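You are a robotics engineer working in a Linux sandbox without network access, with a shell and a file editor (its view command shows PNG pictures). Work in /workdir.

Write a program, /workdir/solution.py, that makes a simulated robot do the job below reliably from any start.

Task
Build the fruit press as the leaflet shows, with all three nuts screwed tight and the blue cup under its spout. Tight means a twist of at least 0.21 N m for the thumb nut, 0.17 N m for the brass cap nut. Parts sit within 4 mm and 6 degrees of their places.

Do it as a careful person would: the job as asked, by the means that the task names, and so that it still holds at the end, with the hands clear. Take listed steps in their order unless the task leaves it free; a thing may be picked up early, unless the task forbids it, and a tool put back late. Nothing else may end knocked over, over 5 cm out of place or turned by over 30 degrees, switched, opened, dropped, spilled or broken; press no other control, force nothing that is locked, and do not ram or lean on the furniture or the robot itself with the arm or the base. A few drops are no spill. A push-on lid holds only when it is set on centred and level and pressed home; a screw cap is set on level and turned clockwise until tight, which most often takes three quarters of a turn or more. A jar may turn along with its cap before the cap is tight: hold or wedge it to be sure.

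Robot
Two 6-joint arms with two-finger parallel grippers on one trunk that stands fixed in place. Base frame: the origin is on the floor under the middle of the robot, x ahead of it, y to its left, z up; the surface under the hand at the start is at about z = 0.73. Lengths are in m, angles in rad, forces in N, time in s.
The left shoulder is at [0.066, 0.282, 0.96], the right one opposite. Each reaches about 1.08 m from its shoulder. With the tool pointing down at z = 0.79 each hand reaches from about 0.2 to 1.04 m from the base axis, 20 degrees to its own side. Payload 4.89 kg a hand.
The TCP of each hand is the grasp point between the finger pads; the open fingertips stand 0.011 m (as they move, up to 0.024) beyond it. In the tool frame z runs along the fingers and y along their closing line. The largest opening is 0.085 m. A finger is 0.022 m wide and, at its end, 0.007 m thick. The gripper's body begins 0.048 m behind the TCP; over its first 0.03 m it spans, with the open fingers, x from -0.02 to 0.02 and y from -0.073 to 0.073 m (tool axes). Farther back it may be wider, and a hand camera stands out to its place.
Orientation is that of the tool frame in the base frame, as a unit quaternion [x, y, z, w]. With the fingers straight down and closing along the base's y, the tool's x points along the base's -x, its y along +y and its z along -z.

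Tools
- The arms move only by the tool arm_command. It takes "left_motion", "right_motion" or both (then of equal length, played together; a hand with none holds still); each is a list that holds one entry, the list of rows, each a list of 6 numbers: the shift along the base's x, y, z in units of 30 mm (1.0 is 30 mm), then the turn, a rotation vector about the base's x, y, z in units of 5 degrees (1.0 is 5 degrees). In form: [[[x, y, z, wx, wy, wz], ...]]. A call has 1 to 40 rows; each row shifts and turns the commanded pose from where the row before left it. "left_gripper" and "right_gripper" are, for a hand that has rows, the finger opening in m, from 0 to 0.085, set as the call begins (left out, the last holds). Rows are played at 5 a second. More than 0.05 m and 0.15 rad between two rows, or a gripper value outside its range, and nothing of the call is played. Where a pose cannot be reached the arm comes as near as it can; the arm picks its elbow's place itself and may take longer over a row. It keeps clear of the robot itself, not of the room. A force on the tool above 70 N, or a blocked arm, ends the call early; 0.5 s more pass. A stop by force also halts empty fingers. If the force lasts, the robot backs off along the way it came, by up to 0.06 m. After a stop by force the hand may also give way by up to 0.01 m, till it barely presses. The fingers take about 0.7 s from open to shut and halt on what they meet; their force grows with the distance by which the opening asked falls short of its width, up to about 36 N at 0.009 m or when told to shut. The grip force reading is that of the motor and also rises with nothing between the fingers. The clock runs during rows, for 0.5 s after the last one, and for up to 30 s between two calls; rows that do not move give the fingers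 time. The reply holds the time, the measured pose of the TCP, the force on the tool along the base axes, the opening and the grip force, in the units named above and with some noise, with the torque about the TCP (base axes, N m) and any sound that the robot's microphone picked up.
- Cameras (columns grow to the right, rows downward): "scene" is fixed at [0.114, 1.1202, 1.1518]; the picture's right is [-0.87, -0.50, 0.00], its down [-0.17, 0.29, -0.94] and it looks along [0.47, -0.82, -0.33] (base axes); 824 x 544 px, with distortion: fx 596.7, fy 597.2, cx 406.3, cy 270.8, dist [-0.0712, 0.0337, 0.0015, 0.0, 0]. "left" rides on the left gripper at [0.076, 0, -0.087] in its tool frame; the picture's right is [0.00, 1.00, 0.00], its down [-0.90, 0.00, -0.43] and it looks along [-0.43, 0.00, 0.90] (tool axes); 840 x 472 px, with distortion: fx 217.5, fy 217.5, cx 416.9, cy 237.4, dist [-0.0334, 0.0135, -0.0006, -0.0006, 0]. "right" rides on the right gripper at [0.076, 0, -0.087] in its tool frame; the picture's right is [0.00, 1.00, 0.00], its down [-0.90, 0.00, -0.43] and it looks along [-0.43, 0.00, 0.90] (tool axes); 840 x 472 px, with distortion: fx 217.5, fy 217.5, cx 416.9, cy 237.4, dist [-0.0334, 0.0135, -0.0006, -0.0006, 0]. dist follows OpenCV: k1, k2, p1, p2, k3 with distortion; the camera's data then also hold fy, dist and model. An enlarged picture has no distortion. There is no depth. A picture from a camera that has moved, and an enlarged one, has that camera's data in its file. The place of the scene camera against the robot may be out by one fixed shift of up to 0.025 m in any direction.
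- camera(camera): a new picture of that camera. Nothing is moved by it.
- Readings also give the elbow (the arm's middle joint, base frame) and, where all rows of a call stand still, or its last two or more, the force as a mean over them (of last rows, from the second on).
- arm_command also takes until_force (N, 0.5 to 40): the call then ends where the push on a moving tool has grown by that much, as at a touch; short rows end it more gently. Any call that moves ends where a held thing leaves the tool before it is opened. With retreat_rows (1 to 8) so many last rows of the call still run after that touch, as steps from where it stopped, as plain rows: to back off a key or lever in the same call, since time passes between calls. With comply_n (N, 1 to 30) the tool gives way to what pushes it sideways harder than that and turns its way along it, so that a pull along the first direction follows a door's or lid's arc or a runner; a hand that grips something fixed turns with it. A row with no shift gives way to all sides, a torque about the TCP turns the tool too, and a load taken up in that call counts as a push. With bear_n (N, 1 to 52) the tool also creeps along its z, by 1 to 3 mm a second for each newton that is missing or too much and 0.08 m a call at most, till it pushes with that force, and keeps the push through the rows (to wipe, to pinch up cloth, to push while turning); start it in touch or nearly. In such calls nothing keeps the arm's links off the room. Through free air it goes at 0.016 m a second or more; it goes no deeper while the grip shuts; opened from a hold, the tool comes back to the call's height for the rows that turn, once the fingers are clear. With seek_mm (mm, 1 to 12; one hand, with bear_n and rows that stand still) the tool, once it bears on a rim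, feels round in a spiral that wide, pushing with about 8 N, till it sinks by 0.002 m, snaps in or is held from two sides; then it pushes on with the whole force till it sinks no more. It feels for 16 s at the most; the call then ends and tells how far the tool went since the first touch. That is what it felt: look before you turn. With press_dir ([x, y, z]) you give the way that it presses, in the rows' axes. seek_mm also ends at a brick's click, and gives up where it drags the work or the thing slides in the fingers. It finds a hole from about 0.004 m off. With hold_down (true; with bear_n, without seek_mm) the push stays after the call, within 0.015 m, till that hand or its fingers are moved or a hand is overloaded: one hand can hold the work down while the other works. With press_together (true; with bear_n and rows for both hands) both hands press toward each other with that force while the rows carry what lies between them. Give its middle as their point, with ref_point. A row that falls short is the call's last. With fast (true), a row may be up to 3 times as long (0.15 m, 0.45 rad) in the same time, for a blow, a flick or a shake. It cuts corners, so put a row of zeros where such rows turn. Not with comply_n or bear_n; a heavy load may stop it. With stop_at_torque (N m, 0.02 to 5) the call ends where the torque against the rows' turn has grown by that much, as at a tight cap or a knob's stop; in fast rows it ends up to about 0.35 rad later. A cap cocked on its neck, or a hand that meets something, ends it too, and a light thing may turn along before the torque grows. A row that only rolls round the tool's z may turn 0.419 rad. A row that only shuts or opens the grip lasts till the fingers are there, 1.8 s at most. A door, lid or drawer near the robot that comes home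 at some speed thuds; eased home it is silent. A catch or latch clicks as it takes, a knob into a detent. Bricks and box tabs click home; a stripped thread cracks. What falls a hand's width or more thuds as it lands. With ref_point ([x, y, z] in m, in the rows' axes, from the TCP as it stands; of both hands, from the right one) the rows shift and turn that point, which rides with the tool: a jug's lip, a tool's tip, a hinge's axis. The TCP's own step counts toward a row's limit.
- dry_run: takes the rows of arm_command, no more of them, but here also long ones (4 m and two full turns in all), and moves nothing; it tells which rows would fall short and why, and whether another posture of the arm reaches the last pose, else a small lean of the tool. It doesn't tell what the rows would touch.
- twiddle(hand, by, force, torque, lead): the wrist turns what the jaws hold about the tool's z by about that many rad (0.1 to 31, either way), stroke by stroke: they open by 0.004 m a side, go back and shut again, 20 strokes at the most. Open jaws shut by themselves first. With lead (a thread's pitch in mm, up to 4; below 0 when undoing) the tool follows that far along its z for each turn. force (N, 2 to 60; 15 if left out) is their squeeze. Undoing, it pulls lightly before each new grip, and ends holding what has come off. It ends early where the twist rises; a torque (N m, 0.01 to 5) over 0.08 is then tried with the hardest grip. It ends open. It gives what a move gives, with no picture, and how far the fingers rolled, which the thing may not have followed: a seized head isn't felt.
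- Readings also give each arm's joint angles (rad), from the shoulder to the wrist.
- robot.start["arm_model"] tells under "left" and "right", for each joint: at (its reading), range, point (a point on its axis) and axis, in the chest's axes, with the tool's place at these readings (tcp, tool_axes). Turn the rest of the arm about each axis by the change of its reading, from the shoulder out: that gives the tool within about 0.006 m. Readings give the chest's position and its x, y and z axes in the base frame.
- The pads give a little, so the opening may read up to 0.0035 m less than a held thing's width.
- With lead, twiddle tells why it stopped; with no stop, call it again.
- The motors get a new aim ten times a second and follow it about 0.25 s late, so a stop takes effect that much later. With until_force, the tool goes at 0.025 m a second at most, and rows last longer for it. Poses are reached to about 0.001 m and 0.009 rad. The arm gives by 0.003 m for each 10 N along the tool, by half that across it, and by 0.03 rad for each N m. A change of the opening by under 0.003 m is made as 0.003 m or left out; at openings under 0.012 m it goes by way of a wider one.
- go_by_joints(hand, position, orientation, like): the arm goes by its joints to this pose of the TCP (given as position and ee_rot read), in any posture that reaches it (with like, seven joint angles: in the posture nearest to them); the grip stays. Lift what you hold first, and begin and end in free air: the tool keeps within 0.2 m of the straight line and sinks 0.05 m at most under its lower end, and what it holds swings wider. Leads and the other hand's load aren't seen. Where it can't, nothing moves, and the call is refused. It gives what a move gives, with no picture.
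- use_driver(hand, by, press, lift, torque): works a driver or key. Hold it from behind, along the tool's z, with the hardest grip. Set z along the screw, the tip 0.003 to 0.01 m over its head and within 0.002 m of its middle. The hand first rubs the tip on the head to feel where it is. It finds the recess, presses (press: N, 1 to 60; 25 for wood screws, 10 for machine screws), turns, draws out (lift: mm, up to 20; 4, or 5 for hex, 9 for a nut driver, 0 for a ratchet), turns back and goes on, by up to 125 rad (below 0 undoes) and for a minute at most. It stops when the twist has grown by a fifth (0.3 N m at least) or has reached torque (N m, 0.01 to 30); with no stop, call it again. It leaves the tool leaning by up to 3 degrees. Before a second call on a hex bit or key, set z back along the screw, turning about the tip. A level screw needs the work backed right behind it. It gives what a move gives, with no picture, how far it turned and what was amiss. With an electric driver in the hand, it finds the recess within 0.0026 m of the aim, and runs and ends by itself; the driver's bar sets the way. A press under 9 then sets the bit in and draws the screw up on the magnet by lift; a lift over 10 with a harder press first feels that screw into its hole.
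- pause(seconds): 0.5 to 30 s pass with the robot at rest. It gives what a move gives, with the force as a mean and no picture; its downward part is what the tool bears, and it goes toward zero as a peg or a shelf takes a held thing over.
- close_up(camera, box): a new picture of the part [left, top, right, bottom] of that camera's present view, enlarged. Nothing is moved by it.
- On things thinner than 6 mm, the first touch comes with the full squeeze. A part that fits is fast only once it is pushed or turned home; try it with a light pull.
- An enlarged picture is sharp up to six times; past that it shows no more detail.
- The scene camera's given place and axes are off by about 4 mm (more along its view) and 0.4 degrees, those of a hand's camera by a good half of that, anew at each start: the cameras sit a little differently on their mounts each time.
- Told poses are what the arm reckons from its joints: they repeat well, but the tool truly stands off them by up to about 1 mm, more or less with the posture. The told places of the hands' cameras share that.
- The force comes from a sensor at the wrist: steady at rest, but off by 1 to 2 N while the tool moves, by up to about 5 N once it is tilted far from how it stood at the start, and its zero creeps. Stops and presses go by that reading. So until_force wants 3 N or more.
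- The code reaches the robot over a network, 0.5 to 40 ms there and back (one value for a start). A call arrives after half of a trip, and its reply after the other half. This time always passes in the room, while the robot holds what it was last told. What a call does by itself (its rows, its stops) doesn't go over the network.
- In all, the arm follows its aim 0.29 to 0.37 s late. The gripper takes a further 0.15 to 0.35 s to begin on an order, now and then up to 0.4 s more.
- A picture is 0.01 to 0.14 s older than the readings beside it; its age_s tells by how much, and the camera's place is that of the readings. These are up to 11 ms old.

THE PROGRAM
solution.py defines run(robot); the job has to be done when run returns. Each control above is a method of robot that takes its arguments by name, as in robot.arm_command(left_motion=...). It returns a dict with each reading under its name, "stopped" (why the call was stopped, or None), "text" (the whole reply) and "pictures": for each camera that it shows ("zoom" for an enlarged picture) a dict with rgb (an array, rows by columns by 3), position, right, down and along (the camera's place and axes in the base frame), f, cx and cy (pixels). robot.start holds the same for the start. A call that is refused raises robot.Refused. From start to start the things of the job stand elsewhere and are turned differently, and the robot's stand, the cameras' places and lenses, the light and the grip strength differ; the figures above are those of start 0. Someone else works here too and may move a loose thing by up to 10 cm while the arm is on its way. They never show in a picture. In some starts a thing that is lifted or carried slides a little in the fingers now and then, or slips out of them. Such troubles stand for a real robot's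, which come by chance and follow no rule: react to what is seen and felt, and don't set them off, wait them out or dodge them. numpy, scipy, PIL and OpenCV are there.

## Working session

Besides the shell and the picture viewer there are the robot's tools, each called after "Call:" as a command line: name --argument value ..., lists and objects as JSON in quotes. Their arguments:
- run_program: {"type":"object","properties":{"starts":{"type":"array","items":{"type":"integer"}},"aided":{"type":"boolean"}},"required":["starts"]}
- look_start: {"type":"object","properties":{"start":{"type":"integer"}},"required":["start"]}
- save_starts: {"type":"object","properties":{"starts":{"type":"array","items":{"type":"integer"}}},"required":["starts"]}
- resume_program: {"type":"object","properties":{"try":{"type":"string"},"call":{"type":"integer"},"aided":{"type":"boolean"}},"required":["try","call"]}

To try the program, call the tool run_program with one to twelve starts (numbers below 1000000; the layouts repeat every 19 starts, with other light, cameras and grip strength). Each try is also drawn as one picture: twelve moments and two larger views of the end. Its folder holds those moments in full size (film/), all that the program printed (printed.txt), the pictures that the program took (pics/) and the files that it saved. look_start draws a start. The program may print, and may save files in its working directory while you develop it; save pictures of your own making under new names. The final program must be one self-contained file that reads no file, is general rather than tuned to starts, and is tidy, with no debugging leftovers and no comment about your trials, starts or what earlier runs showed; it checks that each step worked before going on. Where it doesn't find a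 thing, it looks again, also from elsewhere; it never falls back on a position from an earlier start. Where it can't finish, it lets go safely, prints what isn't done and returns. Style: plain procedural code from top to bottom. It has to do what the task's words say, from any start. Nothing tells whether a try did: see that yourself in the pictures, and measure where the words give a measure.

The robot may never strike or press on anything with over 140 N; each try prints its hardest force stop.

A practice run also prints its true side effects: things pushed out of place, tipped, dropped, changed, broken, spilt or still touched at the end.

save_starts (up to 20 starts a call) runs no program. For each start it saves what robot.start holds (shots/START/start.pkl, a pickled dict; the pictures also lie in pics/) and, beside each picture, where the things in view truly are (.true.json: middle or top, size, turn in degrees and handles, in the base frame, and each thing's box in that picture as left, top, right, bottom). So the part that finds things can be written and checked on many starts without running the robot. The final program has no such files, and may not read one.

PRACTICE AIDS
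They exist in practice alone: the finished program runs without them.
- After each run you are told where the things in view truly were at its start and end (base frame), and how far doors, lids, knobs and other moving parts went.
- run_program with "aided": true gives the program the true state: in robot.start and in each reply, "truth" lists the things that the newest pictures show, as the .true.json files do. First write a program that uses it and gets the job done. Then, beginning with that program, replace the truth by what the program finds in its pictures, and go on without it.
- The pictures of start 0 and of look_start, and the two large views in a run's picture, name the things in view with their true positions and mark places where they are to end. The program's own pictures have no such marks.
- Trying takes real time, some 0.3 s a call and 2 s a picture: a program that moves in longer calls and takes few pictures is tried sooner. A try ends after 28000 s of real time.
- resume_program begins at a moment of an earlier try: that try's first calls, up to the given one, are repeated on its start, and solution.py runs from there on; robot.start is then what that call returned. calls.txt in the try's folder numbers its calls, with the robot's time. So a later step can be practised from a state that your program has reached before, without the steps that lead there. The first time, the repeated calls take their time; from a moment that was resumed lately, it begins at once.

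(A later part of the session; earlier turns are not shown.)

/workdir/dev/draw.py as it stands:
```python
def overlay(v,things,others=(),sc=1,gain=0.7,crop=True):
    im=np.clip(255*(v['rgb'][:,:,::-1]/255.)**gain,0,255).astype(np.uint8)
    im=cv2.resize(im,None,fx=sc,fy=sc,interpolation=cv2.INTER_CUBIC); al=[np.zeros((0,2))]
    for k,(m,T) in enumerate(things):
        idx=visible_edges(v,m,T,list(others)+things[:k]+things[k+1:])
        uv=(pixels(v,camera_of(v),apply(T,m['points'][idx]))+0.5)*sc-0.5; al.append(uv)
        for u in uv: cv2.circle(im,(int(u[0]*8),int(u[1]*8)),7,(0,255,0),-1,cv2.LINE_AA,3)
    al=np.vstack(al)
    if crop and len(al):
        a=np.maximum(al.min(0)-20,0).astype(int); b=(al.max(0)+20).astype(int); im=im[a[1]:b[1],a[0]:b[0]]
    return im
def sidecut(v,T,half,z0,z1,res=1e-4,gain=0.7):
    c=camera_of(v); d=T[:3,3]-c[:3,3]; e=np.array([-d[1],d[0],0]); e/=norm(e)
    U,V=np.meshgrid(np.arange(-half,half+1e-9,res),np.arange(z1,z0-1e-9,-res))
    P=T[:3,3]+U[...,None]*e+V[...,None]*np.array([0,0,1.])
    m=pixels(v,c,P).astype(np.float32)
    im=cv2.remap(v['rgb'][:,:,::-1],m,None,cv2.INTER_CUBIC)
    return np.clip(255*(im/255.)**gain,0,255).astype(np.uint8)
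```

```bash
cd /workdir; cat src/57_recover.py src/60_run.py
```

```text
# ---------------------------------------------------------------- making room and mending mishaps

def room_at(name, points, height=0.04):
    """How far these points are from the things other than the part that stand higher than this."""
    low = np.uint8(height_map(0, name) < STATE["table"] + height)
    return cv2.distanceTransform(low, cv2.DIST_L2, 5)[cells(points)] * MAP_CELL


def beyond(spots):
    """How far the spots lie outside the part of the table that is known from the things that stood on it."""
    return np.maximum(outside(spots, np.vstack([corners_of(name, T) for name, T in HOME.items()])), 0)


def free_spot(name, spacing, way_to):
    """The first way that way_to gives for a frame at an open spot on the table or a tray, or None."""
    radius = max(0.03, np.ptp(model_of(name)["corners"], axis=0).max() / 2) + 0.008
    spots = np.array(list(product(np.arange(0.3, 1.0, spacing), np.arange(-0.6, 0.95, spacing))))
    spots = spots[beyond(spots) < 0.005]
    for other, T in WORLD.items():
        gaps = outside(spots, corners_of(other, T))
        spots = spots[(np.abs(gaps) if kind_of(other) == "tray" else gaps) > radius]
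    costs = 0.2 * norm(spots - WORLD[name][:2, 3], axis=1) - np.minimum(room_at(name, spots), 0.15)
    points = np.c_[spots, height_map(0)[cells(spots)]]
    return next(filter(None, (way_to(frame(point)) for point in points[np.argsort(costs)[:400]])), None)


def set_down(hand, T):
    """Sets the held part on the table or a tray, in the pose T."""
    carry(hand, shifted(T, dz=0.045))
    lower(hand, T, 0.02)
    let_go(hand)


def move_aside(name, hand, source, grip, goal):
    """Takes the part, draws it out from under the press if it lies there, and sets it down at the goal."""
    note("== move", name, hand, "call", _N[0], np.degrees([tilt_of(source), tilt_of(goal), np.pi - tilt_of(source @ grip), np.pi - tilt_of(goal @ grip)]), goal[:3, 3])
    pick(hand, name, source, grip)
    rise(hand, 0.028, 0.008)
    points = apply(AIM[hand] @ HELD[hand][1], model_of(name)["points"])
    away = (AIM[hand] - WORLD["stand"])[:3, 3] * (1, 1, 0) / apart(AIM[hand], WORLD["stand"])
    if points[:, 2].max() < STATE["table"] + 0.06:
        depth = outside(points[:, :2], corners_of("stand", WORLD["stand"])).min()
        glide(hand, shifted(AIM[hand], *away * max(0, 0.01 - 1.4 * depth)), 0.006, until_force=10)
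    set_down(hand, goal)


def way_by(holds, name, goals):
    """The first of the holds (hand, pose, grip) that brings the part to one of the goals, with that goal."""
    for hand, source, grip in holds:
        way = plan(hand, name, source, goals, 0.02, [grip])
        if way:
            return hand, way[1], grip, goals[way[3]]
    return None


def hand_over(name, givers, goals, entry):
    """Has one of the givers set the part down where the other hand can take it on to one of the goals."""
    for giver in givers:
        taker = HANDS[giver == "left"]

        def way_to(spot):
            above = spot[:3, 3] + (0, 0, 0.18)
            return (all(arm_points(hand, pointing_down(hand, above)) is not None for hand in HANDS)
                    and plan(taker, name, spot, goals, entry)
                    and way_by([(giver, WORLD[name], grip) for grip in grips_of(name)], name, equal_poses(name, spot)))

        reaches = any(ranked(taker, name, goals, grip, entry + 0.025) for grip in grips_of(name))
        way = reaches and free_spot(name, 0.015, way_to)
        if way:
            return move_aside(name, *way)
    raise Setback(f"neither hand can bring the {kind_of(name)} to its place")


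def holds_of(name, T, grips):
    """The first few (hand, pose, grip) by which a fallen part at T can be taken."""
    ends = [T, T @ at(z=88) @ DOWN] if kind_of(name) == "stave" else [T]
    return list(islice(((hand, pose, grip) for grip in grips for pose in ends for hand in HANDS
                        if ranked(hand, name, equal_poses(name, pose), grip, hover_height(name))), 40))


def open_ways(name, drag):
    """Each (spot, shift, pose after it) for sliding a part, first those that give it most room and catch on least.

    A lying stave swings round where it is pushed near an end, or where it meets something."""
    T, local = WORLD[name], model_of(name)["points"]
    middle, ground = apply(T, local.mean(0)), height_map(0, name, ground=lies_low(name, T))
    lying, ways = kind_of(name) == "stave" and abs(T[2, 2]) < 0.4, []
    for lever, turn in product((-0.03, 0, 0.03) if lying else (0,), turns(48)):
        spot, shifts = middle + lever * T[:3, 2], np.arange(41 if drag else 9 if lever else 21)[:, None] * 0.005
        swing = (not drag) * np.cross(spot - middle, turn[:3, 0])[2] / (0.024 ** 2 + lever ** 2)
        poses = [frame(spot + s * turn[:3, 0], s[0] * swing) @ frame(-spot) @ T for s in shifts]
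        ends = np.vstack([apply(pose, local) for pose in poses])
        room = sum(np.minimum(room_at(name, ends, height), enough)
                   for height, enough in ((0.04, 0.07), (0.012, 0.035), (0.007, 0.025))) - 0.5 * beyond(ends)
        caught = (ground[cells(ends)] > ends[:, 2] + 0.002).reshape(len(poses), -1)
        whole, near = (0.25 * np.maximum(share - share[0], 0).cumsum() for share in (
            caught.mean(1), caught[:, np.argsort(norm(apply(T, local) - spot, axis=1))[:len(local) // 4]].mean(1)))
        costs = (np.minimum(whole, 0.025) + near if lying else whole) - room.reshape(len(poses), -1).mean(1)
        ways += [(STATE["dice"].normal(costs[k] + 0.1 * shifts[k, 0], 0.004), spot, shifts[k] * turn[:3, 0], poses[k])
                 for k in range(2, len(poses), 2 + 2 * drag)]
    return [way[1:] for way in sorted(ways, key=lambda way: way[0])]


def touches(name, spot, shift, drag):
    """A scatter of poses, ever more slanted, for the shut fingers on a stave's spot or else just behind the part."""
    T, dice, points = WORLD[name], STATE["dice"], apply(WORLD[name], model_of(name)["points"])
    if drag:
        point = spot + (0, 0, np.abs(T[2, :2]) @ (0.012, 0.0045) + 0.002)
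    else:
        foot = points[points[:, 2] < points[:, 2].min() + 0.025]
        start = spot if outside(spot[None], foot) < 0 else foot.mean(0)
        line = np.r_[start[:2], foot[:, 2].min() + 0.002] - np.arange(99)[:, None] * 0.002 * shift / norm(shift)
        point = line[np.argmax(outside(line, foot) > 0.014)]
    for lean in np.linspace(0, 1, 120):
        slant = twist(np.r_[0, 0, 0, lean * frame(yaw=dice.uniform(0, 2 * np.pi))[:3, 0]])
        attitude = slant @ frame(yaw=np.arctan2(shift[1], shift[0]) + dice.integers(4) * np.pi / 2) @ DOWN
        tips = apply(attitude, hand_points(0))
        yield shifted(attitude, *point - tips[tips[:, 2] < tips[:, 2].min() + 0.0005].mean(0))


def slide_out(name, grips):
    """Pushes a part that is hemmed in to a more open place, if it can to one where one of the grips has room.

    A stave on the bare table can also be dragged under the fingertips."""
    STATE["slides"] += 1
    if STATE["slides"] > 10:
        raise DeadEnd(f"the {kind_of(name)} cannot be got out of where it lies")
    drag = bool(kind_of(name) == "stave" and abs(WORLD[name][2, 2]) < 0.4 and STATE["dice"].random() < 0.8
                and corners_of(name, WORLD[name])[:, 2].min() < STATE["table"] + 0.003)
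    ways = open_ways(name, drag)[:150]

    def clear(hand, T, steps, *without):
        heights, ground = (height_map(STATE["margin"], *without, ground=low) for low in (False, True))
        return all(headroom(hand, shifted(T, *step), 0, heights, ground=ground) > 0 for step in steps)

    for spot, shift, _ in chain((way for way in ways if holds_of(name, way[2], grips)), ways):
        stroke = shift if drag else shift * (1 + 0.005 / norm(shift))
        for T, hand in product(touches(name, spot, shift, drag), HANDS):
            out = -0.06 * T[:3, 2]
            if (clear(hand, T, np.linspace(0.03 * drag * out, out, 3))
                    and clear(hand, T, [*np.linspace(0, stroke, 12), stroke + out / 2], name)
                    and all(headroom(hand, shifted(T, *out + s), 0, height_map(0.004)) > 0 for s in (0, stroke))):
                note("== slide", name, hand, "call", _N[0], shift * 1000, np.degrees(np.pi - tilt_of(T)), drag, _)
                take_turn(hand)
                travel(hand, shifted(T, *out), 0)
                touched = glide(hand, T, 0.004, until_force=5)
                if drag and (touched or feel_down(hand, 0.008, 5)):
                    rows = rows_between(AIM[hand], shifted(AIM[hand], *stroke), 0.006)
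                    play(hand, [STILL] * 3 + rows + [STILL], bear_n=8, press_dir=[0, 0, -1], until_force=20)
                elif not touched:
                    glide(hand, shifted(T, *stroke), 0.004, until_force=8)
                WORLD[name] = shifted(WORLD[name], *(tool(hand) - T)[:2, 3])
                rise(hand, 0.004)
                glide(hand, shifted(AIM[hand], *out), 0.01)
                return
    raise Setback(f"there is no room to take up the {kind_of(name)}")


def set_upright(name):
    """Stands a fallen part up, with the hand slanted one way to take it and the other way to set it down.

    A squat part may be let go a little short of upright. Where one move won't do, the part is first laid on its side
    in a place from which it will; where it can't be taken at all, it is first slid out."""
    kind = kind_of(name)
    grips, short = cross_grips(name) if kind in ACROSS else [], 0 if kind == "stave" else 18
    firm = holds_of(name, WORLD[name], [grip for grip in grips if STATE["dice"].random() < 0.7])
    holds = firm or (kind == "stave" and holds_of(name, WORLD[name], odd_grips(name)))

    def poses(spot, tilt):
        return [spot @ turn @ rest for rest in resting(name, tilt) for turn in turns(12)]

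    def way_to(spot):
        if all(arm_points(hand, pointing_down(hand, spot[:3, 3] + (0, 0, 0.1))) is None for hand, _, _ in holds):
            return None
        side, upright = FALLS[kind][0] + short * (tilt_of(WORLD[name]) > 2.4), poses(spot, short)
        ways = (way_by(holds, name, [goal]) for goal in poses(spot, side))
        return way_by(firm, name, upright) or next(
            (way for way in ways if way and way_by(holds_of(name, way[3], grips), name, upright)), None)

    way = holds and free_spot(name, 0.04, way_to)
    if way:
        move_aside(name, *way)
    else:
        slide_out(name, grips[::3])
    lose(name)
    tidy_up()


def clear_cup_place():
    """Drags the stand back by its ring if a tray reaches into the place where the cup has to stand."""
    for _ in range(3):
        place = WORLD["stand"] @ at(y=-CUP_OUT)
        view = look_over("left", place[:2, 3], 0.07, 0.27)
        rgb, x, y, _ = top_view(view, place[:2, 3], STATE["table"] + TRAY_TOP, 0.05, 0.001)
        tray = cv2.medianBlur(coloured(rgb, "grey").astype(np.float32), 5) > 0.6
        across, back, _ = apply(inv(place), np.c_[x[tray], y[tray], x[tray]]).T
        inside = (np.hypot(across, back) < 0.0275) & (back < 0)
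        keep("room", [view], [(model_of("cup"), place)])
        depth = (back[inside] + np.sqrt(0.0275 ** 2 - across[inside] ** 2)).max(initial=0)
        if depth < 0.001:
            return
        note("  tray reaches in by", depth * 1000)
        way = plan("left", "stand", WORLD["stand"], [WORLD["stand"]], 0.1)
        if not way:
            break
        pick("left", "stand", *way[1:3])
        glide("left", shifted(AIM["left"], *place[:2, 1] * (depth + 0.009)), 0.003)
        let_go("left")
        measure("left", "stand", WORLD["stand"], viewpoints("left", "stand", AIM["left"])[::-1])
        WORLD["stand"] = frame(np.r_[WORLD["stand"][:2, 3], STATE["table"]], yaw_of(WORLD["stand"]))
    raise Setback("the cup's place could not be cleared")


def put_down_here(hand):
    name = HELD[hand][0]
    if feel_down(hand, 0.19, 6) or feel_down(hand, 0.19, 6):
        let_go(hand)
        lose(name)


def put_back(hand):
    """Sets the held part down where it last stood or, if it can't go there, right under the hand."""
    name, hold = HELD[hand]
    homes = equal_poses(name, HOME[name])
    options = ranked(hand, name, homes, inv(hold), 0.05)
    if options:
        set_down(hand, homes[options[0][1]])
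    else:
        put_down_here(hand)


def tidy_up():
    """Empties the hands and finds what has gone missing."""
    for hand in list(HELD):
        put_back(hand)
    for name, spot in list(LOST.items()):
        recover(name, spot)
        note("  found again", name, WORLD[name][:3, 3] * 1000, np.degrees(tilt_of(WORLD[name])))
        del LOST[name]


# ---------------------------------------------------------------- the leaflet's steps

def leaflet_steps():
    """(kind, what it sits on, its place there, its equal turns, the height in mm over which it is guided)"""
    slots = (90, 54, 126, 18, 162, 198, 342, 234, 306, 270)
    return [("cup", "stand", at(y=-CUP_OUT, degrees=90), 2, 0),
            ("pan", "stand", at(z=PLATE_TOP), 1, 10.5),
            ("floor", "pan", at(z=PAN_FLOOR), 1, 9),
            *[("stave", "floor", at(degrees=a - 90) @ at(y=SLOT_RADIUS, z=SLOT_FLOOR), 2, 17) for a in slots],
            ("hoop", "stand", at(z=PLATE_TOP + PAN_FLOOR + HOOP_SEAT), 10, 17),
            ("plunger", "stand", at(z=PLATE_TOP + PAN_FLOOR + FLOOR_TOP), 24, 76),
            ("crossbar", "stand", at(z=POST_TOP), 2, 32),
            *[("thumb nut", "crossbar", at(x=x, z=20.3), 24, 12) for x in (-POST_X, POST_X)],
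            ("handwheel", "crossbar", at(z=72.5), 4, 28),
            ("cap nut", "crossbar", at(z=88), 24, 11)]


def choose(names, goals, entry):
    """The easiest way to bring one of these parts to a goal: (hand, part, pose, grip, the goal's index) or None."""
    ways = []
    for hand in HANDS:
        for name in names:
            way = plan(hand, name, WORLD[name], goals, entry)
            if way:
                ways.append((way[0] - SIDE[hand] * STATE["leftward"], hand, name, *way[1:]))
                break
    return min(ways, key=lambda way: way[0])[1:] if ways else None


def prepare(kind, goals, entry):
    """Chooses the part to take next, as choose does, after standing it up or handing it over if it needs that."""
    for _ in range(4):
        names = sorted((name for name in WORLD if kind_of(name) == kind and name not in BUILT), key=lambda name: (
            not raised(WORLD[name]), fallen(name), norm(WORLD[name][:3, 3] - BASE["left"])))
        choice = not fallen(names[0]) and choose([name for name in names if not fallen(name)], goals, entry)
        if choice:
            return choice
        name = next((name for name in names if kind in ACROSS and tilt_of(WORLD[name]) > 0.15), names[0])
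        givers = [hand for hand in HANDS if plan(hand, name, WORLD[name], equal_poses(name, WORLD[name]), 0.02)]
        if givers and not (kind in ACROSS and tilt_of(WORLD[name]) > 0.15):
            hand_over(name, givers, goals, entry)
        else:
            set_upright(name)
    raise Setback(f"the {kind} is still out of reach")


def install(kind, support, place, count, entry):
    """Brings one part of this kind to its place. A hoop that binds on the staves is never lifted: they would follow."""
    places = [place @ turn for turn in turns(count)]
    goals = [WORLD[support] @ place for place in places]
    if kind == "hoop" and misfit(kind, WORLD[kind], goals[0]) < NEARLY:
        hand, name, k = hand_near(goals[0][:2, 3]), kind, 0
        look_over(hand, goals[0][:2, 3], 0.07, 0.27)
    else:
        hand, name, source, grip, k = prepare(kind, goals, entry / 1000)
        note("==", name, hand, "call", _N[0], "rolls", posture(hand, source @ grip)[1], posture(hand, goals[k] @ grip)[1])
        pick(hand, name, source, grip)
        rise(hand, 0.03, 0.008)
        set_on(hand, support, places[k], entry / 1000)
        if kind not in THREADS:
            let_go(hand)
    (screw if kind in THREADS else settle)(hand, name, WORLD[support] @ places[k])
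    WORLD[name] = WORLD[name] @ inv(turns(count)[k])
    BUILT[name] = support


def check_cup():
    """Looks whether the cup still stands under the spout, and else brings it back in from the front."""
    goals = [WORLD["stand"] @ at(y=-CUP_OUT, degrees=a) for a in (90, 270)]
    view = look_over("left", goals[0][:2, 3], 0.03, 0.2)
    T, quality = refit([view], model_of("cup"), goals[0], ROUGH, scenery("cup"))
    note("  cup", _mm(goals[0], T), quality)
    keep("cup", [view], [(model_of("cup"), T)], scenery("cup"))
    if quality > FOUND and apart(T, goals[0]) < 0.003:
        return
    BUILT.pop("cup", None)
    lose("cup")
    tidy_up()
    hand, _, T, grip, k = prepare("cup", goals, 0)
    pick(hand, "cup", T, grip)
    rise(hand, 0.007, 0.005)
    goal = shifted(goals[k] @ inv(HELD[hand][1]), dz=0.01)
    if apart(T, goals[k]) > 0.04:
        travel(hand, shifted(goal, *WORLD["stand"][:2, 1] * -0.045))
    glide(hand, goal, 0.005, until_force=5)
    lower(hand, goals[k], 0)
    let_go(hand)
    settle(hand, "cup", goals[k])


def persist(action, *arguments):
    """Tries an action until it works; later tries prefer other wrist rolls or the other hand, or spare less room."""
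    STATE["slides"] = 0
    for k, (roll, leftward) in enumerate(zip((0, 0, 1.3, 0, -1.3, 0, 1.3, 0, -1.3), (2, 2, 2, -20, 20, 2, -20, 2, 2))):
        STATE.update(roll=roll, leftward=leftward, margin=0.0 if k % 3 == 2 else 0.002)
        try:
            tidy_up()
            action(*arguments)
            return True
        except DeadEnd as dead_end:
            print(f"Giving up: {dead_end}.")
            break
        except Exception as setback:
            print(f"Setback: {setback}.")
            note("SETBACK", setback if isinstance(setback, Setback) else "BUG " + _tb.format_exc(), "call", _N[0])
    return False


def withdraw(hand):
    """Lets go of what is still held, where something bears it, and takes the hand away."""
    for action in (put_back, put_down_here, park):
        try:
            if hand in HELD or action is park:
                action(hand)
        except Exception as setback:
            print(f"Setback: {setback}.")


def run(robot):
    begin(robot)
    jobs = [("finding the parts", survey), ("clearing the cup's place", clear_cup_place),
            *[(f"fitting the {step[0]}", install, *step) for step in leaflet_steps()], ("checking the cup", check_cup)]
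    while jobs and persist(*jobs[0][1:]):
        jobs.pop(0)
    for hand in HANDS:
        withdraw(hand)
    print("Not done: " + ", ".join(job[0] for job in jobs) if jobs else "The press is built.")
```

```bash
cd /workdir; cat src/45_motion.py src/50_find.py
```

```text
# ---------------------------------------------------------------- moving and looking

STILL = [0.0] * 6


def call(control, **arguments):
    reply = getattr(STATE["robot"], control)(**arguments)
    READINGS.update(reply)
    return reply


def tool(hand):
    T = frame(READINGS[hand + "_position"])
    T[:3, :3] = Rotation.from_quat(READINGS[hand + "_ee_rot"]).as_matrix()
    return T


def opening(hand):
    return float(np.clip(READINGS[hand + "_width"], 0, OPEN))


def squeezed(name):
    """The opening that holds this part: the thin cup gets less than the full squeeze, the hoop is held from inside."""
    return {"cup": 0.052, "hoop": 0.08}.get(name, 0.0)


def dropped(hand):
    """Notes that the held part has gone, and gives the setback to raise."""
    name, hold = HELD.pop(hand)
    LOST[name] = (tool(hand) @ hold)[:2, 3]
    return Setback(f"the {kind_of(name)} is not in the fingers any more")


def pointing_down(hand, position, roll=0.0):
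    return frame(position, heading(hand, np.array(position)) + roll) @ DOWN


def rows_between(start, goal, pace):
    shift, turn = (goal - start)[:3, 3], turn_between(start, goal)
    count = int(max(norm(shift) / pace, norm(turn) / 0.145)) + 1
    return [[float(v) for v in np.r_[shift / 0.03, turn / np.radians(5)] / count]] * count


def play(hand, rows, width=None, **options):
    """Plays the rows, keeps track of the commanded pose, and returns the reason if they were stopped."""
    if width is not None:
        options[hand + "_gripper"] = float(width)
    for k in range(0, len(rows), 40):
        stopped = call("arm_command", **{hand + "_motion": [rows[k:k + 40]]}, **options)["stopped"]
        steps = np.array(rows[k:k + 40]) * np.repeat([0.03, np.radians(5)], 3)
        if stopped:
            way = steps[:, :3].sum(0)
            steps *= (tool(hand) - AIM[hand])[:3, 3] @ way / max(way @ way, 1e-9)
        for step in steps:
            AIM[hand] = frame(AIM[hand][:3, 3]) @ twist(step) @ frame(-AIM[hand][:3, 3]) @ AIM[hand]
        free = norm(READINGS[hand + "_wrist_force"]) < 6
        if norm((tool(hand) - AIM[hand])[:3, 3]) > 0.002 or norm(turn_between(tool(hand), AIM[hand])) > 0.02:
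            AIM[hand] = tool(hand) if stopped or free else AIM[hand]
        elif free and not stopped and steps.any():
            AIM[hand][:3, 3] += (tool(hand) - AIM[hand])[:3, 3] / 2
        if hand in HELD:
            empty = HELD[hand][0] != "hoop" and opening(hand) < squeezed(HELD[hand][0]) + 0.0008
            if empty or "left the tool" in (stopped or ""):
                raise dropped(hand)
        if "blocked" in (stopped or ""):
            STATE["wary"] = min(STATE["wary"] + 0.01, 0.02)
        if stopped:
            return stopped
    return None


def glide(hand, goal, pace=0.02, **options):
    """Goes straight to the goal, by at most pace a row."""
    return play(hand, rows_between(AIM[hand], goal, pace) + [STILL] * (1 + ("until_force" in options)), **options)


def rise(hand, height, pace=0.02):
    return glide(hand, shifted(AIM[hand], dz=height), pace)


def set_fingers(hand, width):
    play(hand, [STILL] * 2, width)


def travel(hand, goal, width=None):
    """Goes over everything to the goal, where the fingers have this opening."""
    if width is not None and width < opening(hand) - 0.002:
        set_fingers(hand, width)
    start = AIM[hand]
    poses = route(hand, start, goal, opening(hand), HELD.get(hand))
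    if poses is None:
        via = pointing_down(hand, BASE[hand] + (0.42, -0.15 * SIDE[hand], 0.2))
        legs = [route(hand, a, b, opening(hand), HELD.get(hand)) for a, b in ((start, via), (via, goal))]
        if not all(legs):
            raise Setback(f"the {hand} arm has no way there")
        poses = legs[0] + legs[1]
    rows = rows_between(start, poses[0], 0.035) + [STILL] * int(poses[0][2, 3] > start[2, 3] + 0.02)
    for a, b in zip(poses, poses[1:]):
        rows += rows_between(a, b, 0.048)
    rows += [STILL] * int(poses[-1][2, 3] > goal[2, 3] + 0.02) + rows_between(poses[-1], goal, 0.035) + [STILL] * 2
    stopped = play(hand, rows)
    if not stopped and norm((tool(hand) - goal)[:3, 3]) > 0.002:
        stopped = glide(hand, goal)
    if stopped or norm((tool(hand) - goal)[:3, 3]) > 0.006:
        raise Setback(f"the {hand} arm was held up on its way")
    if width is not None and width > opening(hand) + 0.002:
        set_fingers(hand, width)


def park(hand):
    home = pointing_down(hand, BASE[hand] + (0.34, 0.24 * SIDE[hand], 0.18))
    if apart(tool(hand), home) > 0.02:
        travel(hand, home)


def take_turn(hand):
    """Gets the other arm out of this one's way."""
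    park(HANDS[hand == "left"])


def as_view(hand, picture):
    told = frame(picture["position"])
    told[:3, :3] = Rotation.from_matrix(np.c_[picture["right"], picture["down"], picture["along"]]).as_matrix()
    fingers = [(hand_shape(round(opening(hand) * 1000)), tool(hand))]
    fresh = np.ones(picture["rgb"].shape[:2], np.uint8)
    return dict(picture, told=told, hand=hand, blurred={}, fields={}, fingers=fingers, fresh=fresh)


def look(hand, points):
    """A picture by the hand's camera, enlarged round these points."""
    size = np.array(LENS[hand]["rgb"].shape[1::-1], float)
    uv = pixels(LENS[hand], tool(hand) @ CAMERA[hand] @ MOUNT[hand], points)
    low, high = np.clip(uv.min(0) - 10, 0, size), np.clip(uv.max(0) + 10, 0, size)
    half = size * np.clip(((high - low) / size).max(), 1 / 6, 1) / 2
    middle = np.clip((low + high) / 2, half, size - half)
    box = [int(round(v)) for v in np.r_[middle - half, middle + half]]
    return as_view(hand, call("close_up", camera=hand, box=box)["pictures"]["zoom"])


def look_at(hand, name, T):
    return look(hand, corners_of(name, T))


def around(point, radius, height=0.0):
    return point + rod(radius, 0, height, sides=12)


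def look_over(hand, spot, radius, height=0.33, yaw=0.0, aside=(0, 0), foot=0.0):
    """A picture of what stands on the level foot within radius of the spot, from as nearly above it as the arm gets."""
    take_turn(hand)
    heights = height_map(0.015)
    toward_base = (BASE[hand][:2] - spot) / norm(BASE[hand][:2] - spot)
    for back in np.arange(0, 0.25, 0.04):
        for lift in (0, 0.05, 0.1, 0.15):
            eye = np.r_[spot + aside + back * toward_base, STATE["table"] + foot + height + lift]
            T = frame(eye, yaw) @ frame((0.045, 0, 0)) @ DOWN
            if headroom(hand, T, OPEN, heights, HELD.get(hand)) > 0.015:
                travel(hand, T, None if hand in HELD else OPEN)
                return look(hand, around(np.r_[spot, STATE["table"] + foot], radius, 0.06))
    raise Setback("a place is out of the arm's sight")


def feel_down(hand, depth, force=4.0):
    """Lowers the hand gently by up to depth and tells whether it touched."""
    return bool(glide(hand, shifted(AIM[hand], dz=-depth), 0.002, until_force=force))


def begin(robot):
    for record in (STATE, READINGS, WORLD, HELD, HOME, LOST, BUILT):
        record.clear()
    STATE.update(robot=robot, table=0.73, wary=0.0, dice=np.random.default_rng(0))
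    READINGS.update(robot.start)
    for hand in HANDS:
        AIM[hand] = tool(hand)
        BASE[hand] = np.add(robot.start["chest position"], robot.start["arm_model"][hand]["point"][0])
        LENS[hand] = as_view(hand, robot.start["pictures"][hand])
        CAMERA[hand] = inv(tool(hand)) @ LENS[hand]["told"]
        MOUNT[hand] = np.eye(4)
        colours = LENS[hand]["rgb"].reshape(-1, 3)
        white = np.median(colours[colours[:, 2] >= np.percentile(colours[:, 2], 92)], 0)
        BALANCE[hand] = (white.mean() / white).astype(np.float32)


# ---------------------------------------------------------------- finding the parts

ROUGH = (0.006, 0.006, 0, 0, 0, 0.1)
UPRIGHT = (0.004, 0.004, 0.003, 0, 0, 0.08)
FREE = (0.004, 0.004, 0.003, 0.05, 0.05, 0.08)
SURE, FOUND, LIKELY = 0.45, 0.35, 0.2
STATIONS = [(x, y) for x in (0, 0.18, -0.14) for y in (0.3, 0, -0.3, 0.5, -0.5)]


def hand_near(spot):
    return min(HANDS, key=lambda hand: norm(spot - BASE[hand][:2]))


def lies_low(name, T):
    """Whether the part is lower than the underside of the stand's plate."""
    return corners_of(name, T)[:, 2].max() < STATE["table"] + UNDERSIDE / 1000


def vacant(name, T):
    """Whether a part at this pose would stand clear of all the known ones; a fallen one may lie under the press."""
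    if kind_of(name) == "tray":
        return all(apart(T, WORLD[other]) > 0.3 for other in WORLD if kind_of(other) == "tray")
    corners = corners_of(name, T)
    points = (corners + corners.mean(0)) / 2
    heights = height_map(0, name, "leaflet", ground=name in LOST and lies_low(name, T))
    return (heights[cells(points)] > points[:, 2] + 0.003).mean() < 0.3


def sighting(view, name, spot, radius):
    """How convincing the best match for the part in this view is, and its pose."""
    model, others = model_of(name), scenery(name)
    best = (0.0, None)
    foot = STATE["table"] + (0 if kind_of(name) in ("stand", "tray") else TRAY_TOP)
    for T, value in search(view, model, spot, radius, foot, 3 if model["symmetry"] == 1 else 6):
        if value * 0.85 > best[0] and vacant(name, T):
            T = likeliest([view], model, T, nearby(model), others)
            if model["symmetry"] == 1:
                T = likeliest([view], model, T, turns(180), others)
            T, quality = fit([view], model, T, ROUGH, (0.005, 0.003, 0.0015, 0.001), others)
            shown = len(visible_edges(view, model, T, others)) / (len(visible_edges(view, model, T, ())) + 1e-6)
            if value * quality * shown > best[0] and vacant(name, T):
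                best = (value * quality * shown, T)
    return best


def find(name, spots, seen=()):
    """Looks for a part in the views already taken, then from above one spot after the other."""
    WORLD.pop(name, None)
    best = (0.0, None)
    for k, (view, spot) in enumerate(list(seen) + [(None, spot) for spot in spots]):
        if best[0] > SURE or (best[0] > LIKELY and k >= max(len(seen), 2)):
            break
        try:
            view = view or look_over(hand_near(spot), spot, 0.19, yaw=0.6 * (-1) ** k)
        except Setback:
            continue
        best = max(best, sighting(view, name, spot, 0.24), key=lambda match: match[0])
    if best[0] < LIKELY:
        raise Setback(f"the {kind_of(name)} is nowhere to be seen")
    WORLD[name] = best[1]


def credit(views, name, T):
    """How far a pose can be believed: the part has room and support, is mostly in sight and has its own colour."""
    model = model_of(name)
    inside = apply(T, model["points"] - 0.0012 * (model["n1"] + model["n2"]))
    support = height_map(0.004, name, "leaflet")[cells(inside)].max()
    if not (STATE["table"] - 0.003 < corners_of(name, T)[:, 2].min() < support + 0.016 and vacant(name, T)):
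        return 0.0
    colours, whole = [0.0], 0
    for view in views:
        uv = pixels(view, camera_of(view), inside[visible_edges(view, model, T, scenery(name))]).round().astype(int)
        column, row = np.clip(uv, 0, np.subtract(view["rgb"].shape[1::-1], 1)).T
        if name not in view["fields"]:
            view["fields"][name] = coloured(view["rgb"] * BALANCE[view["hand"]], model["colour"])
        colours += list(view["fields"][name][row, column])
        whole += outer_edges(model, apply(inv(T), camera_of(view)[:3, 3])).sum()
    return min(1, np.mean(colours) / 0.6) * min(1, len(colours) / whole / 0.7)


def poses_about(name, T):
    """The part's resting poses, turned every way, with its middle where the pose T has it."""
    middle = model_of(name)["points"].mean(0)
    poses = [turn @ rest for rest in rests_of(name) for turn in turns(18 if abs(rest[2, 2]) < 0.99 else 1)]
    return [frame(apply(T, middle) - apply(pose, middle)) @ pose for pose in poses]


def leaders(views, name, fits):
    """(value, pose) of the best three fits that differ, best first."""
    best = []
    for value, T in sorted(((quality * credit(views, name, T), T) for T, quality in fits), key=lambda m: -m[0]):
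        if len(best) < 3 and all(norm((T - other)[:3, 2:] * (1, 60)) > 0.5 for _, other in best):
            best.append((value, T))
    return best


def identify(views, name, places, guesses=()):
    """The leading poses of a part that lies any way up at one of these places (middle, radius, foot)."""
    model, others = model_of(name), scenery(name)
    views, middle = [without_known(view, others) for view in views], model["corners"].mean(0)
    matches = [match for view, rest, (spot, radius, foot) in product(views, rests_of(name), places)
               for match in search(view, model, spot, radius, STATE["table"] + foot, 8, rest)]
    guesses, seeds = list(guesses) + [T for T, _ in sorted(matches, key=lambda match: -match[1])], []
    for T in guesses:
        if len(seeds) < 30 and all(norm((T - seed)[:3] @ np.r_[middle, 1]) + 0.03 * norm((T - seed)[:3, 2]) > 0.012
                                   for seed in seeds):
            seeds.append(T)
    fits = [tumble(views, model, T, others) for T in seeds]
    fits += [polish(views, model, T, others, [0]) for T in guesses[:250]]
    fits += [polish(views, model, pose, others, [0]) for _, T in leaders(views, name, fits)[:2]
             for pose in poses_about(name, T)]
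    fits = [polish(views, model, T, others, (0.7, 0.4)) for _, T in leaders(views, name, fits)]
    return leaders(views, name, fits)


def views_of(spot, radius, height, foot=0.0, out=0.0):
    """Three pictures of a spot, from round about it or from so far out from the press as to see under it."""
    asides, yaw = ((0, 0), (-0.03, 0.09), (-0.03, -0.09)), 0.0
    if out:
        away = np.arctan2(*(spot - WORLD["stand"][:2, 3])[::-1])
        asides = apply(frame(yaw=away), [(out - 0.06, 0, 0), (out, 0.07, 0), (out, -0.07, 0)])[:, :2]
        yaw = wrap(away + np.pi / 2, np.pi)
    return [look_over(hand_near(spot), spot, radius, height, yaw, aside, foot) for aside in asides]


def look_for(name, spot, under):
    """The best match (value, pose) round the spot, or under the press there, after a second look from close by."""
    corners, stand = model_of(name)["corners"], WORLD.get("stand", np.eye(4))
    size = norm(corners - corners.mean(0), axis=1).max()
    views = views_of(spot, 0.11, 0.14, out=0.21) if under else views_of(spot, 0.17, 0.3)
    places = [(spot, 0.15, TRAY_TOP)]
    if not under and norm(spot - stand[:2, 3]) < 0.2:
        places += [(stand[:2, 3], 0.12, PLATE_TOP / 1000)]
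        places += [(stand[:2, 3], 0.07, WORLD[other][2, 3] + model_of(other)["level"] - STATE["table"])
                   for other in ("floor", "hoop") if other in BUILT]
    rough = [T for value, T in identify(views, name, places) if value > LIKELY]
    keep("wide" + name, views, [(model_of(name), T) for T in rough[:1]], scenery(name))
    if not rough:
        return 0.0, None
    middle = apply(rough[0], corners.mean(0))[:2]
    foot = max(0, apply(rough[0], corners)[:, 2].min() - STATE["table"])
    gap = outside(middle[None], corners_of("stand", stand))[0]
    out = min(0.21, 0.12 - 2 * min(gap, 0)) if gap < 0.035 and lies_low(name, rough[0]) else 0
    views = views_of(middle, size + 0.01, 0.1 + size, foot, out)
    matches = identify(views, name, [(middle, 0.02, foot)], rough)
    keep("close" + name, views, [(model_of(name), matches[0][1])], scenery(name))
    note("  identified", name, *["%.2f t%.0f" % (q, np.degrees(tilt_of(T))) for q, T in matches[:6]], (middle, foot, rough, views))
    return matches[0]


def recover(name, near):
    """Finds a part that has fallen or been moved, at one spot after the other. A stave needs the best evidence."""
    spots = [near + 0.22 * np.array([0.87 * i, j + i % 2 / 2]) for i in range(-2, 3) for j in range(-3, 4)]
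    spots = [(spot, False) for spot in sorted(spots, key=lambda spot: norm(spot - near))[:19]
             if norm(spot - near) < 0.01 or 0.25 < spot[0] < 0.95]
    if name != "stand" and any(lies_low(name, frame((0, 0, STATE["table"])) @ rest) for rest in rests_of(name)):
        edges = apply(WORLD["stand"], [(0.09, 0, 0), (-0.09, 0, 0), (0, 0.05, 0), (0, -0.05, 0)])[:, :2]
        spots[4:4] = [(spot, True) for spot in sorted(edges, key=lambda spot: norm(spot - near))]
    spots += [(STATE["dice"].normal(near, 0.06), False) for _ in range(4)]
    best, enough = (0.0, None), SURE if kind_of(name) == "stave" else FOUND
    for k, (spot, under) in enumerate(spots):
        try:
            best = max(best, look_for(name, spot, under), key=lambda match: match[0])
        except Setback as setback:
            print(f"Setback: {setback}.")
        if best[0] > (SURE if k < 3 else enough):
            WORLD[name] = best[1]
            return
    raise DeadEnd(f"the {kind_of(name)} is nowhere to be seen")


def stations():
    return [WORLD["stand"][:2, 3] + offset for offset in STATIONS]


def calibrate(hand, name, spots):
    """Views a level thing from above the spots with the wrist rolled, and fits the camera's mount to it."""
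    take_turn(hand)
    model = model_of(name)
    for _ in range(3):
        groups = []
        for spot, roll in spots:
            point = apply(WORLD[name], np.divide(spot, 1000))
            travel(hand, pointing_down(hand, point + (0, 0, 0.06), roll), 0.06)
            groups.append([look(hand, around(point - (0, 0, 0.05), 0.014, 0.05)), look_at(hand, name, WORLD[name])])
        MOUNT[hand] = np.eye(4)
        start = frame(np.r_[WORLD[name][:2, 3], STATE["table"] + TRAY_TOP * (name != "stand")], yaw_of(WORLD[name]))
        views = sum(groups, [])
        (T,), _ = fit_all(views, [(model, start)], (0.01, 0.01, 0, 0, 0, 0.05), FAR, mount=hand)
        if min(score(group, model, T) for group in groups) > 0.4:
            WORLD[name] = T
            return views
        MOUNT[hand] = np.eye(4)
        find(name, [WORLD[name][:2, 3]])
    raise Setback(f"the {hand} camera could not be calibrated")


def find_stand():
    """Finds the stand, feels its height, calibrates the left camera on it and tells which side has the gap."""
    middle = np.array([0.55, 0.15])
    value, T = max((sighting(LENS[hand], "stand", middle, 0.4) for hand in HANDS), key=lambda match: match[0])
    if value > SURE:
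        WORLD["stand"] = T
    else:
        find("stand", [middle + offset for offset in STATIONS])
    take_turn("left")
    across = wrap(yaw_of(WORLD["stand"]) + np.pi / 2, np.pi)
    travel("left", frame(apply(WORLD["stand"], (0, 0, PLATE_TOP / 1000 + 0.045)), across) @ DOWN, 0)
    if not feel_down("left", 0.05):
        raise Setback("the stand's plate was not felt")
    STATE["table"] = tool("left")[2, 3] - fingertip(0) - PLATE_TOP / 1000
    STATE["squeeze"] = 1.22 * READINGS["left_gripper_force"]
    rise("left", 0.02)
    views = calibrate("left", "stand", [((x, 0, STUD_TOP), roll) for x, roll in (
        (POST_X, -2.3), (POST_X, -0.7), (POST_X, 0.9), (-POST_X, 2.3), (-POST_X, 0))])
    WORLD["stand"] = max((WORLD["stand"] @ frame(yaw=a) for a in (0, np.pi)), key=lambda T: score(views, RING_BACK, T))


def survey():
    """Finds every part, and calibrates the right camera on the staves."""
    for hand in HANDS:
        if tool(hand)[2, 3] < STATE["table"] + 0.25:
            rise(hand, STATE["table"] + 0.3 - tool(hand)[2, 3])
    WORLD.clear()
    find_stand()
    left, middle, right = stations()[:3]
    seen = [(look_over("left", spot, 0.19), spot) for spot in (middle, left)][::-1]
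    seen.append((look_over("right", right, 0.19), right))
    for name in ("cup", "floor", "hoop", "pan", "plunger"):
        find(name, stations(), seen)
    behind = max(corners_of(name, WORLD[name])[:, 0].max() for name in WORLD if name != "stand")
    WORLD["leaflet"] = frame((behind + 0.04, left[1], STATE["table"]))
    for name in ("rack", "crossbar"):
        find(name, stations(), seen[::-1])
    calibrate("right", "rack", [((0, 35, 88), -2.2), ((0, 35, 88), 0), ((0, -35, 88), 2.2), ((56, -35, 88), 0.8)])
    rack = WORLD.pop("rack")
    for k, (x, y) in enumerate(RACK):
        WORLD[f"stave {k}"] = WORLD[f"holder {k}"] = rack @ frame((x / 1000, y / 1000, 0))
    for name in ("crossbar", "handwheel", "cap nut", "thumb nut 0", "thumb nut 1"):
        find(name, stations(), seen[::-1])
    find("tray 0", stations(), seen)
    find("tray 1", stations(), seen[::-1])
    HOME.update((name, T) for name, T in WORLD.items() if name != "leaflet")
```

```bash
cd /workdir; cat dev/hooks.py dev/x_steps.py; cat dev/p_h6.py; cat dev/p_h7.py
```

```text
# ================= dev hooks
import pickle as _pk, time as _time, os as _os, json as _json, traceback as _tb
_LOG = open('log.txt', 'w', buffering=1)
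_N = [0]
_T0 = _time.time()
def note(*a):
    if a and isinstance(a[0], str) and a[0] in ('  identified', '== slide'):
        a = a[:-1]
    t = ' '.join(str(np.round(x, 2) if isinstance(x, (float, np.floating, np.ndarray)) else x) for x in a)
    _LOG.write(' ' + t.strip() if t.startswith('      resid') else '\n' + t); _LOG.flush()
def _mm(A, B):
    return '[%.1f %.1f %.1f | %.1f %.1f %.1f]' % tuple(np.r_[(B - A)[:3, 3] * 1000, np.degrees(turn_between(A, B))])
_call = call
class Overtime(BaseException): pass
_LIMIT = _json.load(open('/workdir/dev/cfg.json')).get('limit', 5400)
def call(control, **a):
    if _time.time() - _T0 > _LIMIT: raise Overtime()
    r = _call(control, **a); _N[0] += 1
    if control not in ('close_up', 'camera'):
        h = a.get('hand') or ('left' if 'left_motion' in a else 'right')
        o = {k: (round(v, 4) if isinstance(v, float) else v) for k, v in a.items() if 'motion' not in k}
        note('    #%d %.0fs %s %s n=%d' % (_N[0], r['time'], control[:3], h[0], len(a.get(h + '_motion', [[]])[0])), o or '', r[h + '_position'], 'F', r[h + '_wrist_force'], 'w', str(r[h + '_width']), str(r[h + '_gripper_force']), (r['stopped'] or '').replace('the force on the tool changed by as much as was asked', 'TOUCH').split('; the commanded')[0][:260],
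             *[l for l in r['text'].split('\n') if 'sound' in l or 'hear' in l or (control == 'twiddle' and not l.startswith(('left_', 'right_', 'chest', 'time', 'left j', 'right j')))])
    return r
exec(open('/workdir/dev/draw.py').read())
def keep(tag, views, things, others=()):
    _os.makedirs('ov', exist_ok=True)
    for k, v in enumerate(views):
        cv2.imwrite('ov/%04d_%s_%d.jpg' % (_N[0], tag.replace(' ', ''), k), overlay(v, list(things), others, crop=False), [1, 85])
def strip(v):
    return dict(v, blurred={}, fields={})

_identify = identify
def identify(views, name, places, guesses=()):
    t0 = _time.time(); res = _identify(views, name, places, guesses)
    _pk.dump(dict(name=name, places=places, guesses=list(guesses), views=[strip(x) for x in views], WORLD=dict(WORLD), LOST=dict(LOST), BUILT=dict(BUILT), HOME=dict(HOME), MOUNT=dict(MOUNT), BALANCE=dict(BALANCE), table=STATE['table'], truth=READINGS.get('truth'), res=res), open('id%04d.pkl' % _N[0], 'wb'))
    return res

_RECORDS = ('READINGS', 'AIM', 'BASE', 'LENS', 'BALANCE', 'CAMERA', 'MOUNT', 'WORLD', 'HELD', 'HOME', 'LOST', 'BUILT')
def _save(k):
    d = {n: globals()[n] for n in _RECORDS if n != 'READINGS'}; d['LENS'] = {h: strip(v) for h, v in LENS.items()}
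    d['STATE'] = {a: b for a, b in STATE.items() if a != 'robot'}; d['N'] = _N[0]
    _pk.dump(d, open('state%s.pkl' % (k if isinstance(k, str) else '%02d' % k), 'wb'))
    if not isinstance(k, str): note('STEP', k, 'after call', _N[0], 'real', round(_time.time() - _T0))
_note = note
def note(*a):
    _note(*a)
    if a and isinstance(a[0], str) and a[0] == 'SETBACK': _save('S%d' % _N[0])
def run(robot):
    cfg = _json.load(open('/workdir/dev/cfg.json')); first = 0
    try:
        if 'arm_model' in robot.start and robot.start['time'] < 0.1:
            begin(robot); assert persist(survey)
            for n, T in WORLD.items():
                if 'holder' not in n and n[:5] != 'stave': note(n, np.round(T[:3, 3], 4).tolist(), np.degrees(yaw_of(T)))
            note('table', STATE['table'] * 1000, *[_mm(np.eye(4), MOUNT[h]) for h in HANDS])
            _save('C'); assert persist(clear_cup_place)
        else:
            first = cfg['first']; d = _pk.load(open('/workdir/runs/%s/state%s.pkl' % (cfg['from'], cfg.get('state', '%02d' % first)), 'rb'))
            for n in _RECORDS[1:-1]: globals()[n].update(d.get(n, {}))
            BUILT.update(d['BUILT'] if isinstance(d['BUILT'], dict) else {n: {'pan': 'stand', 'cup': 'stand', 'floor': 'pan', 'crossbar': 'stand'}.get(n, 'floor' if kind_of(n) in ('stave', 'hoop', 'plunger') else 'crossbar') for n in d['BUILT']}); STATE.update(dict(wary=0.0, leftward=2, margin=0.002, dice=np.random.default_rng(0)), **d['STATE'], robot=robot); READINGS.update(robot.start); _N[0] = d['N']
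            for h in HANDS:
                LENS[h].setdefault('fields', {}); LENS[h].setdefault('fresh', np.ones(LENS[h]['rgb'].shape[:2], np.uint8))
                if norm((AIM[h] - tool(h))[:3, 3]) > 0.0015: AIM[h] = tool(h)
        if 'tray 1' not in WORLD: add_trays()
        exec(cfg.get('pre', ''), globals()); k = first - 1
        for k, step in list(enumerate(leaflet_steps()))[first:cfg['last'] + 1]:
            _save(k)
            if not persist(install, *step):
                note('GIVEUP', k, step[0]); print('GIVEUP', k)
                for hand in HANDS: withdraw(hand)
                return
        _save(k + 1)
        if cfg['last'] >= 19:
            note('DONE', persist(check_cup))
            for hand in HANDS: withdraw(hand)
        if cfg.get('post'): exec(open('/workdir/dev/' + cfg['post']).read(), globals())
    except (Exception, Overtime):
        note('FAIL', _tb.format_exc())

def add_trays():
    if 'tray 1' in WORLD: return
    R=WORLD['holder 2']@at(y=35); R=frame(np.r_[R[:2,3],STATE['table']],yaw_of(R))
    WORLD['tray 1']=R@at(y=91.3*np.sign(apply(inv(R),HOME['crossbar'][:3,3])[1]))
    P=HOME['pan']; WORLD['tray 0']=frame(np.r_[P[:2,3],STATE['table']],yaw_of(P))@at(67,-88.5,0,-0.8); HOME.update({n:WORLD[n] for n in ('tray 0','tray 1')})
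exec(open('/workdir/dev/p_h0.py').read())
STATE.update(roll=0, leftward=2, margin=0.002)
hand = 'left'
def tr(tag):
    t = call('camera', camera=hand).get('truth') or []
    F = [x for x in t if x['name'] == 'basket floor']; c = np.array(F[0]['centre'][:2]) if F else WORLD['floor'][:2, 3]
    st = sorted([x for x in t if x['name'] == 'wooden stave'], key=lambda x: np.arctan2(*(x['centre'][:2] - c)[::-1]))
    note('truth', tag, *['H %s tilt %s %s' % (np.round((x['centre'] - np.r_[c, 0.891]) * 1000), x['tilt'], x['foot_top_z']) for x in t if x['name'] == 'basket hoop'], ' '.join('%.1f/%d' % (norm(x['centre'][:2] - c) * 1000, x['tilt']) for x in st))
def inside(T, tip, yaw): return frame(T[:3, 3] + (0, 0, tip / 1000 + fingertip(0.0743)), yaw) @ DOWN
def see(hold):
    v = [look_at(hand, 'hoop', tool(hand) @ hold)]; T, q = refit(v, model_of('hoop'), tool(hand) @ hold, FREE, scenery('hoop'))
    keep('up', v, [(model_of('hoop'), T)]); note('held', _mm(tool(hand) @ hold, T), q); return inv(tool(hand)) @ T
H = WORLD['hoop']; yaw = heading(hand, H[:3, 3])
travel(hand, shifted(inside(H, 15, yaw), dz=0.04), 0.06)
H = measure(hand, 'hoop', H, [AIM[hand]])
glide(hand, inside(H, 15, yaw), 0.004, until_force=4)
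set_fingers(hand, OPEN); hold = shifted(inv(tool(hand)) @ H, dz=-0.0037); del WORLD['hoop']
rise(hand, 0.03, 0.006); hold = see(hold)
G = WORLD['stand'] @ at(z=PLATE_TOP + PAN_FLOOR + HOOP_SEAT); G = frame(G[:3, 3], yaw_of(tool(hand) @ hold))
HELD[hand] = ('hoop', hold); travel(hand, shifted(G, dz=0.04) @ inv(hold)); HELD.clear(); hold = see(hold)
glide(hand, shifted(G, dz=0.018) @ inv(hold), 0.004); w0 = wrench(hand); tr('above')
for h in (14, 12, 11, 10, 9, 8, 6, 4, 2, 0, -2):
    glide(hand, shifted(G, dz=h / 1000) @ inv(hold), 0.001); w = wrench(hand) - w0
    note('h', h, _mm(G, tool(hand) @ hold), w); tr(h)
    if h in (8, 0): see(hold)
    if w[2] > 12: break
set_fingers(hand, 0.06); tr('released'); rise(hand, 0.04, 0.006); WORLD['hoop'] = G; report(hand, G); tr('end')
exec(open('/workdir/dev/p_h0.py').read())
STATE.update(roll=0, leftward=2, margin=0.002)
def tr(tag, hand='left'):
    t = call('camera', camera=hand).get('truth') or []
    F = [x for x in t if x['name'] == 'basket floor']; c = np.array(F[0]['centre'][:2]) if F else WORLD['floor'][:2, 3]
    st = sorted([x for x in t if x['name'] == 'wooden stave'], key=lambda x: np.arctan2(*(x['centre'][:2] - c)[::-1]))
    note('truth', tag, *['H %s tilt %s %s' % (np.round((x['centre'] - np.r_[c, 0.891]) * 1000), x['tilt'], x['foot_top_z']) for x in t if x['name'] == 'basket hoop'], ' '.join('%.1f/%d' % (norm(x['centre'][:2] - c) * 1000, x['tilt']) + '!' * (abs(x['centre'][2] - 0.853) > 0.0011) for x in st))
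for rep in range(_json.load(open('/workdir/dev/cfg.json')).get('reps', 4)):
    note('---- rep', rep)
    if not persist(install, *leaflet_steps()[13]): break
    tr('placed')
    regrip('left', 'hoop'); BUILT.pop('hoop'); rise('left', 0.03, 0.004); tr('lifted')
    persist(tidy_up)
```

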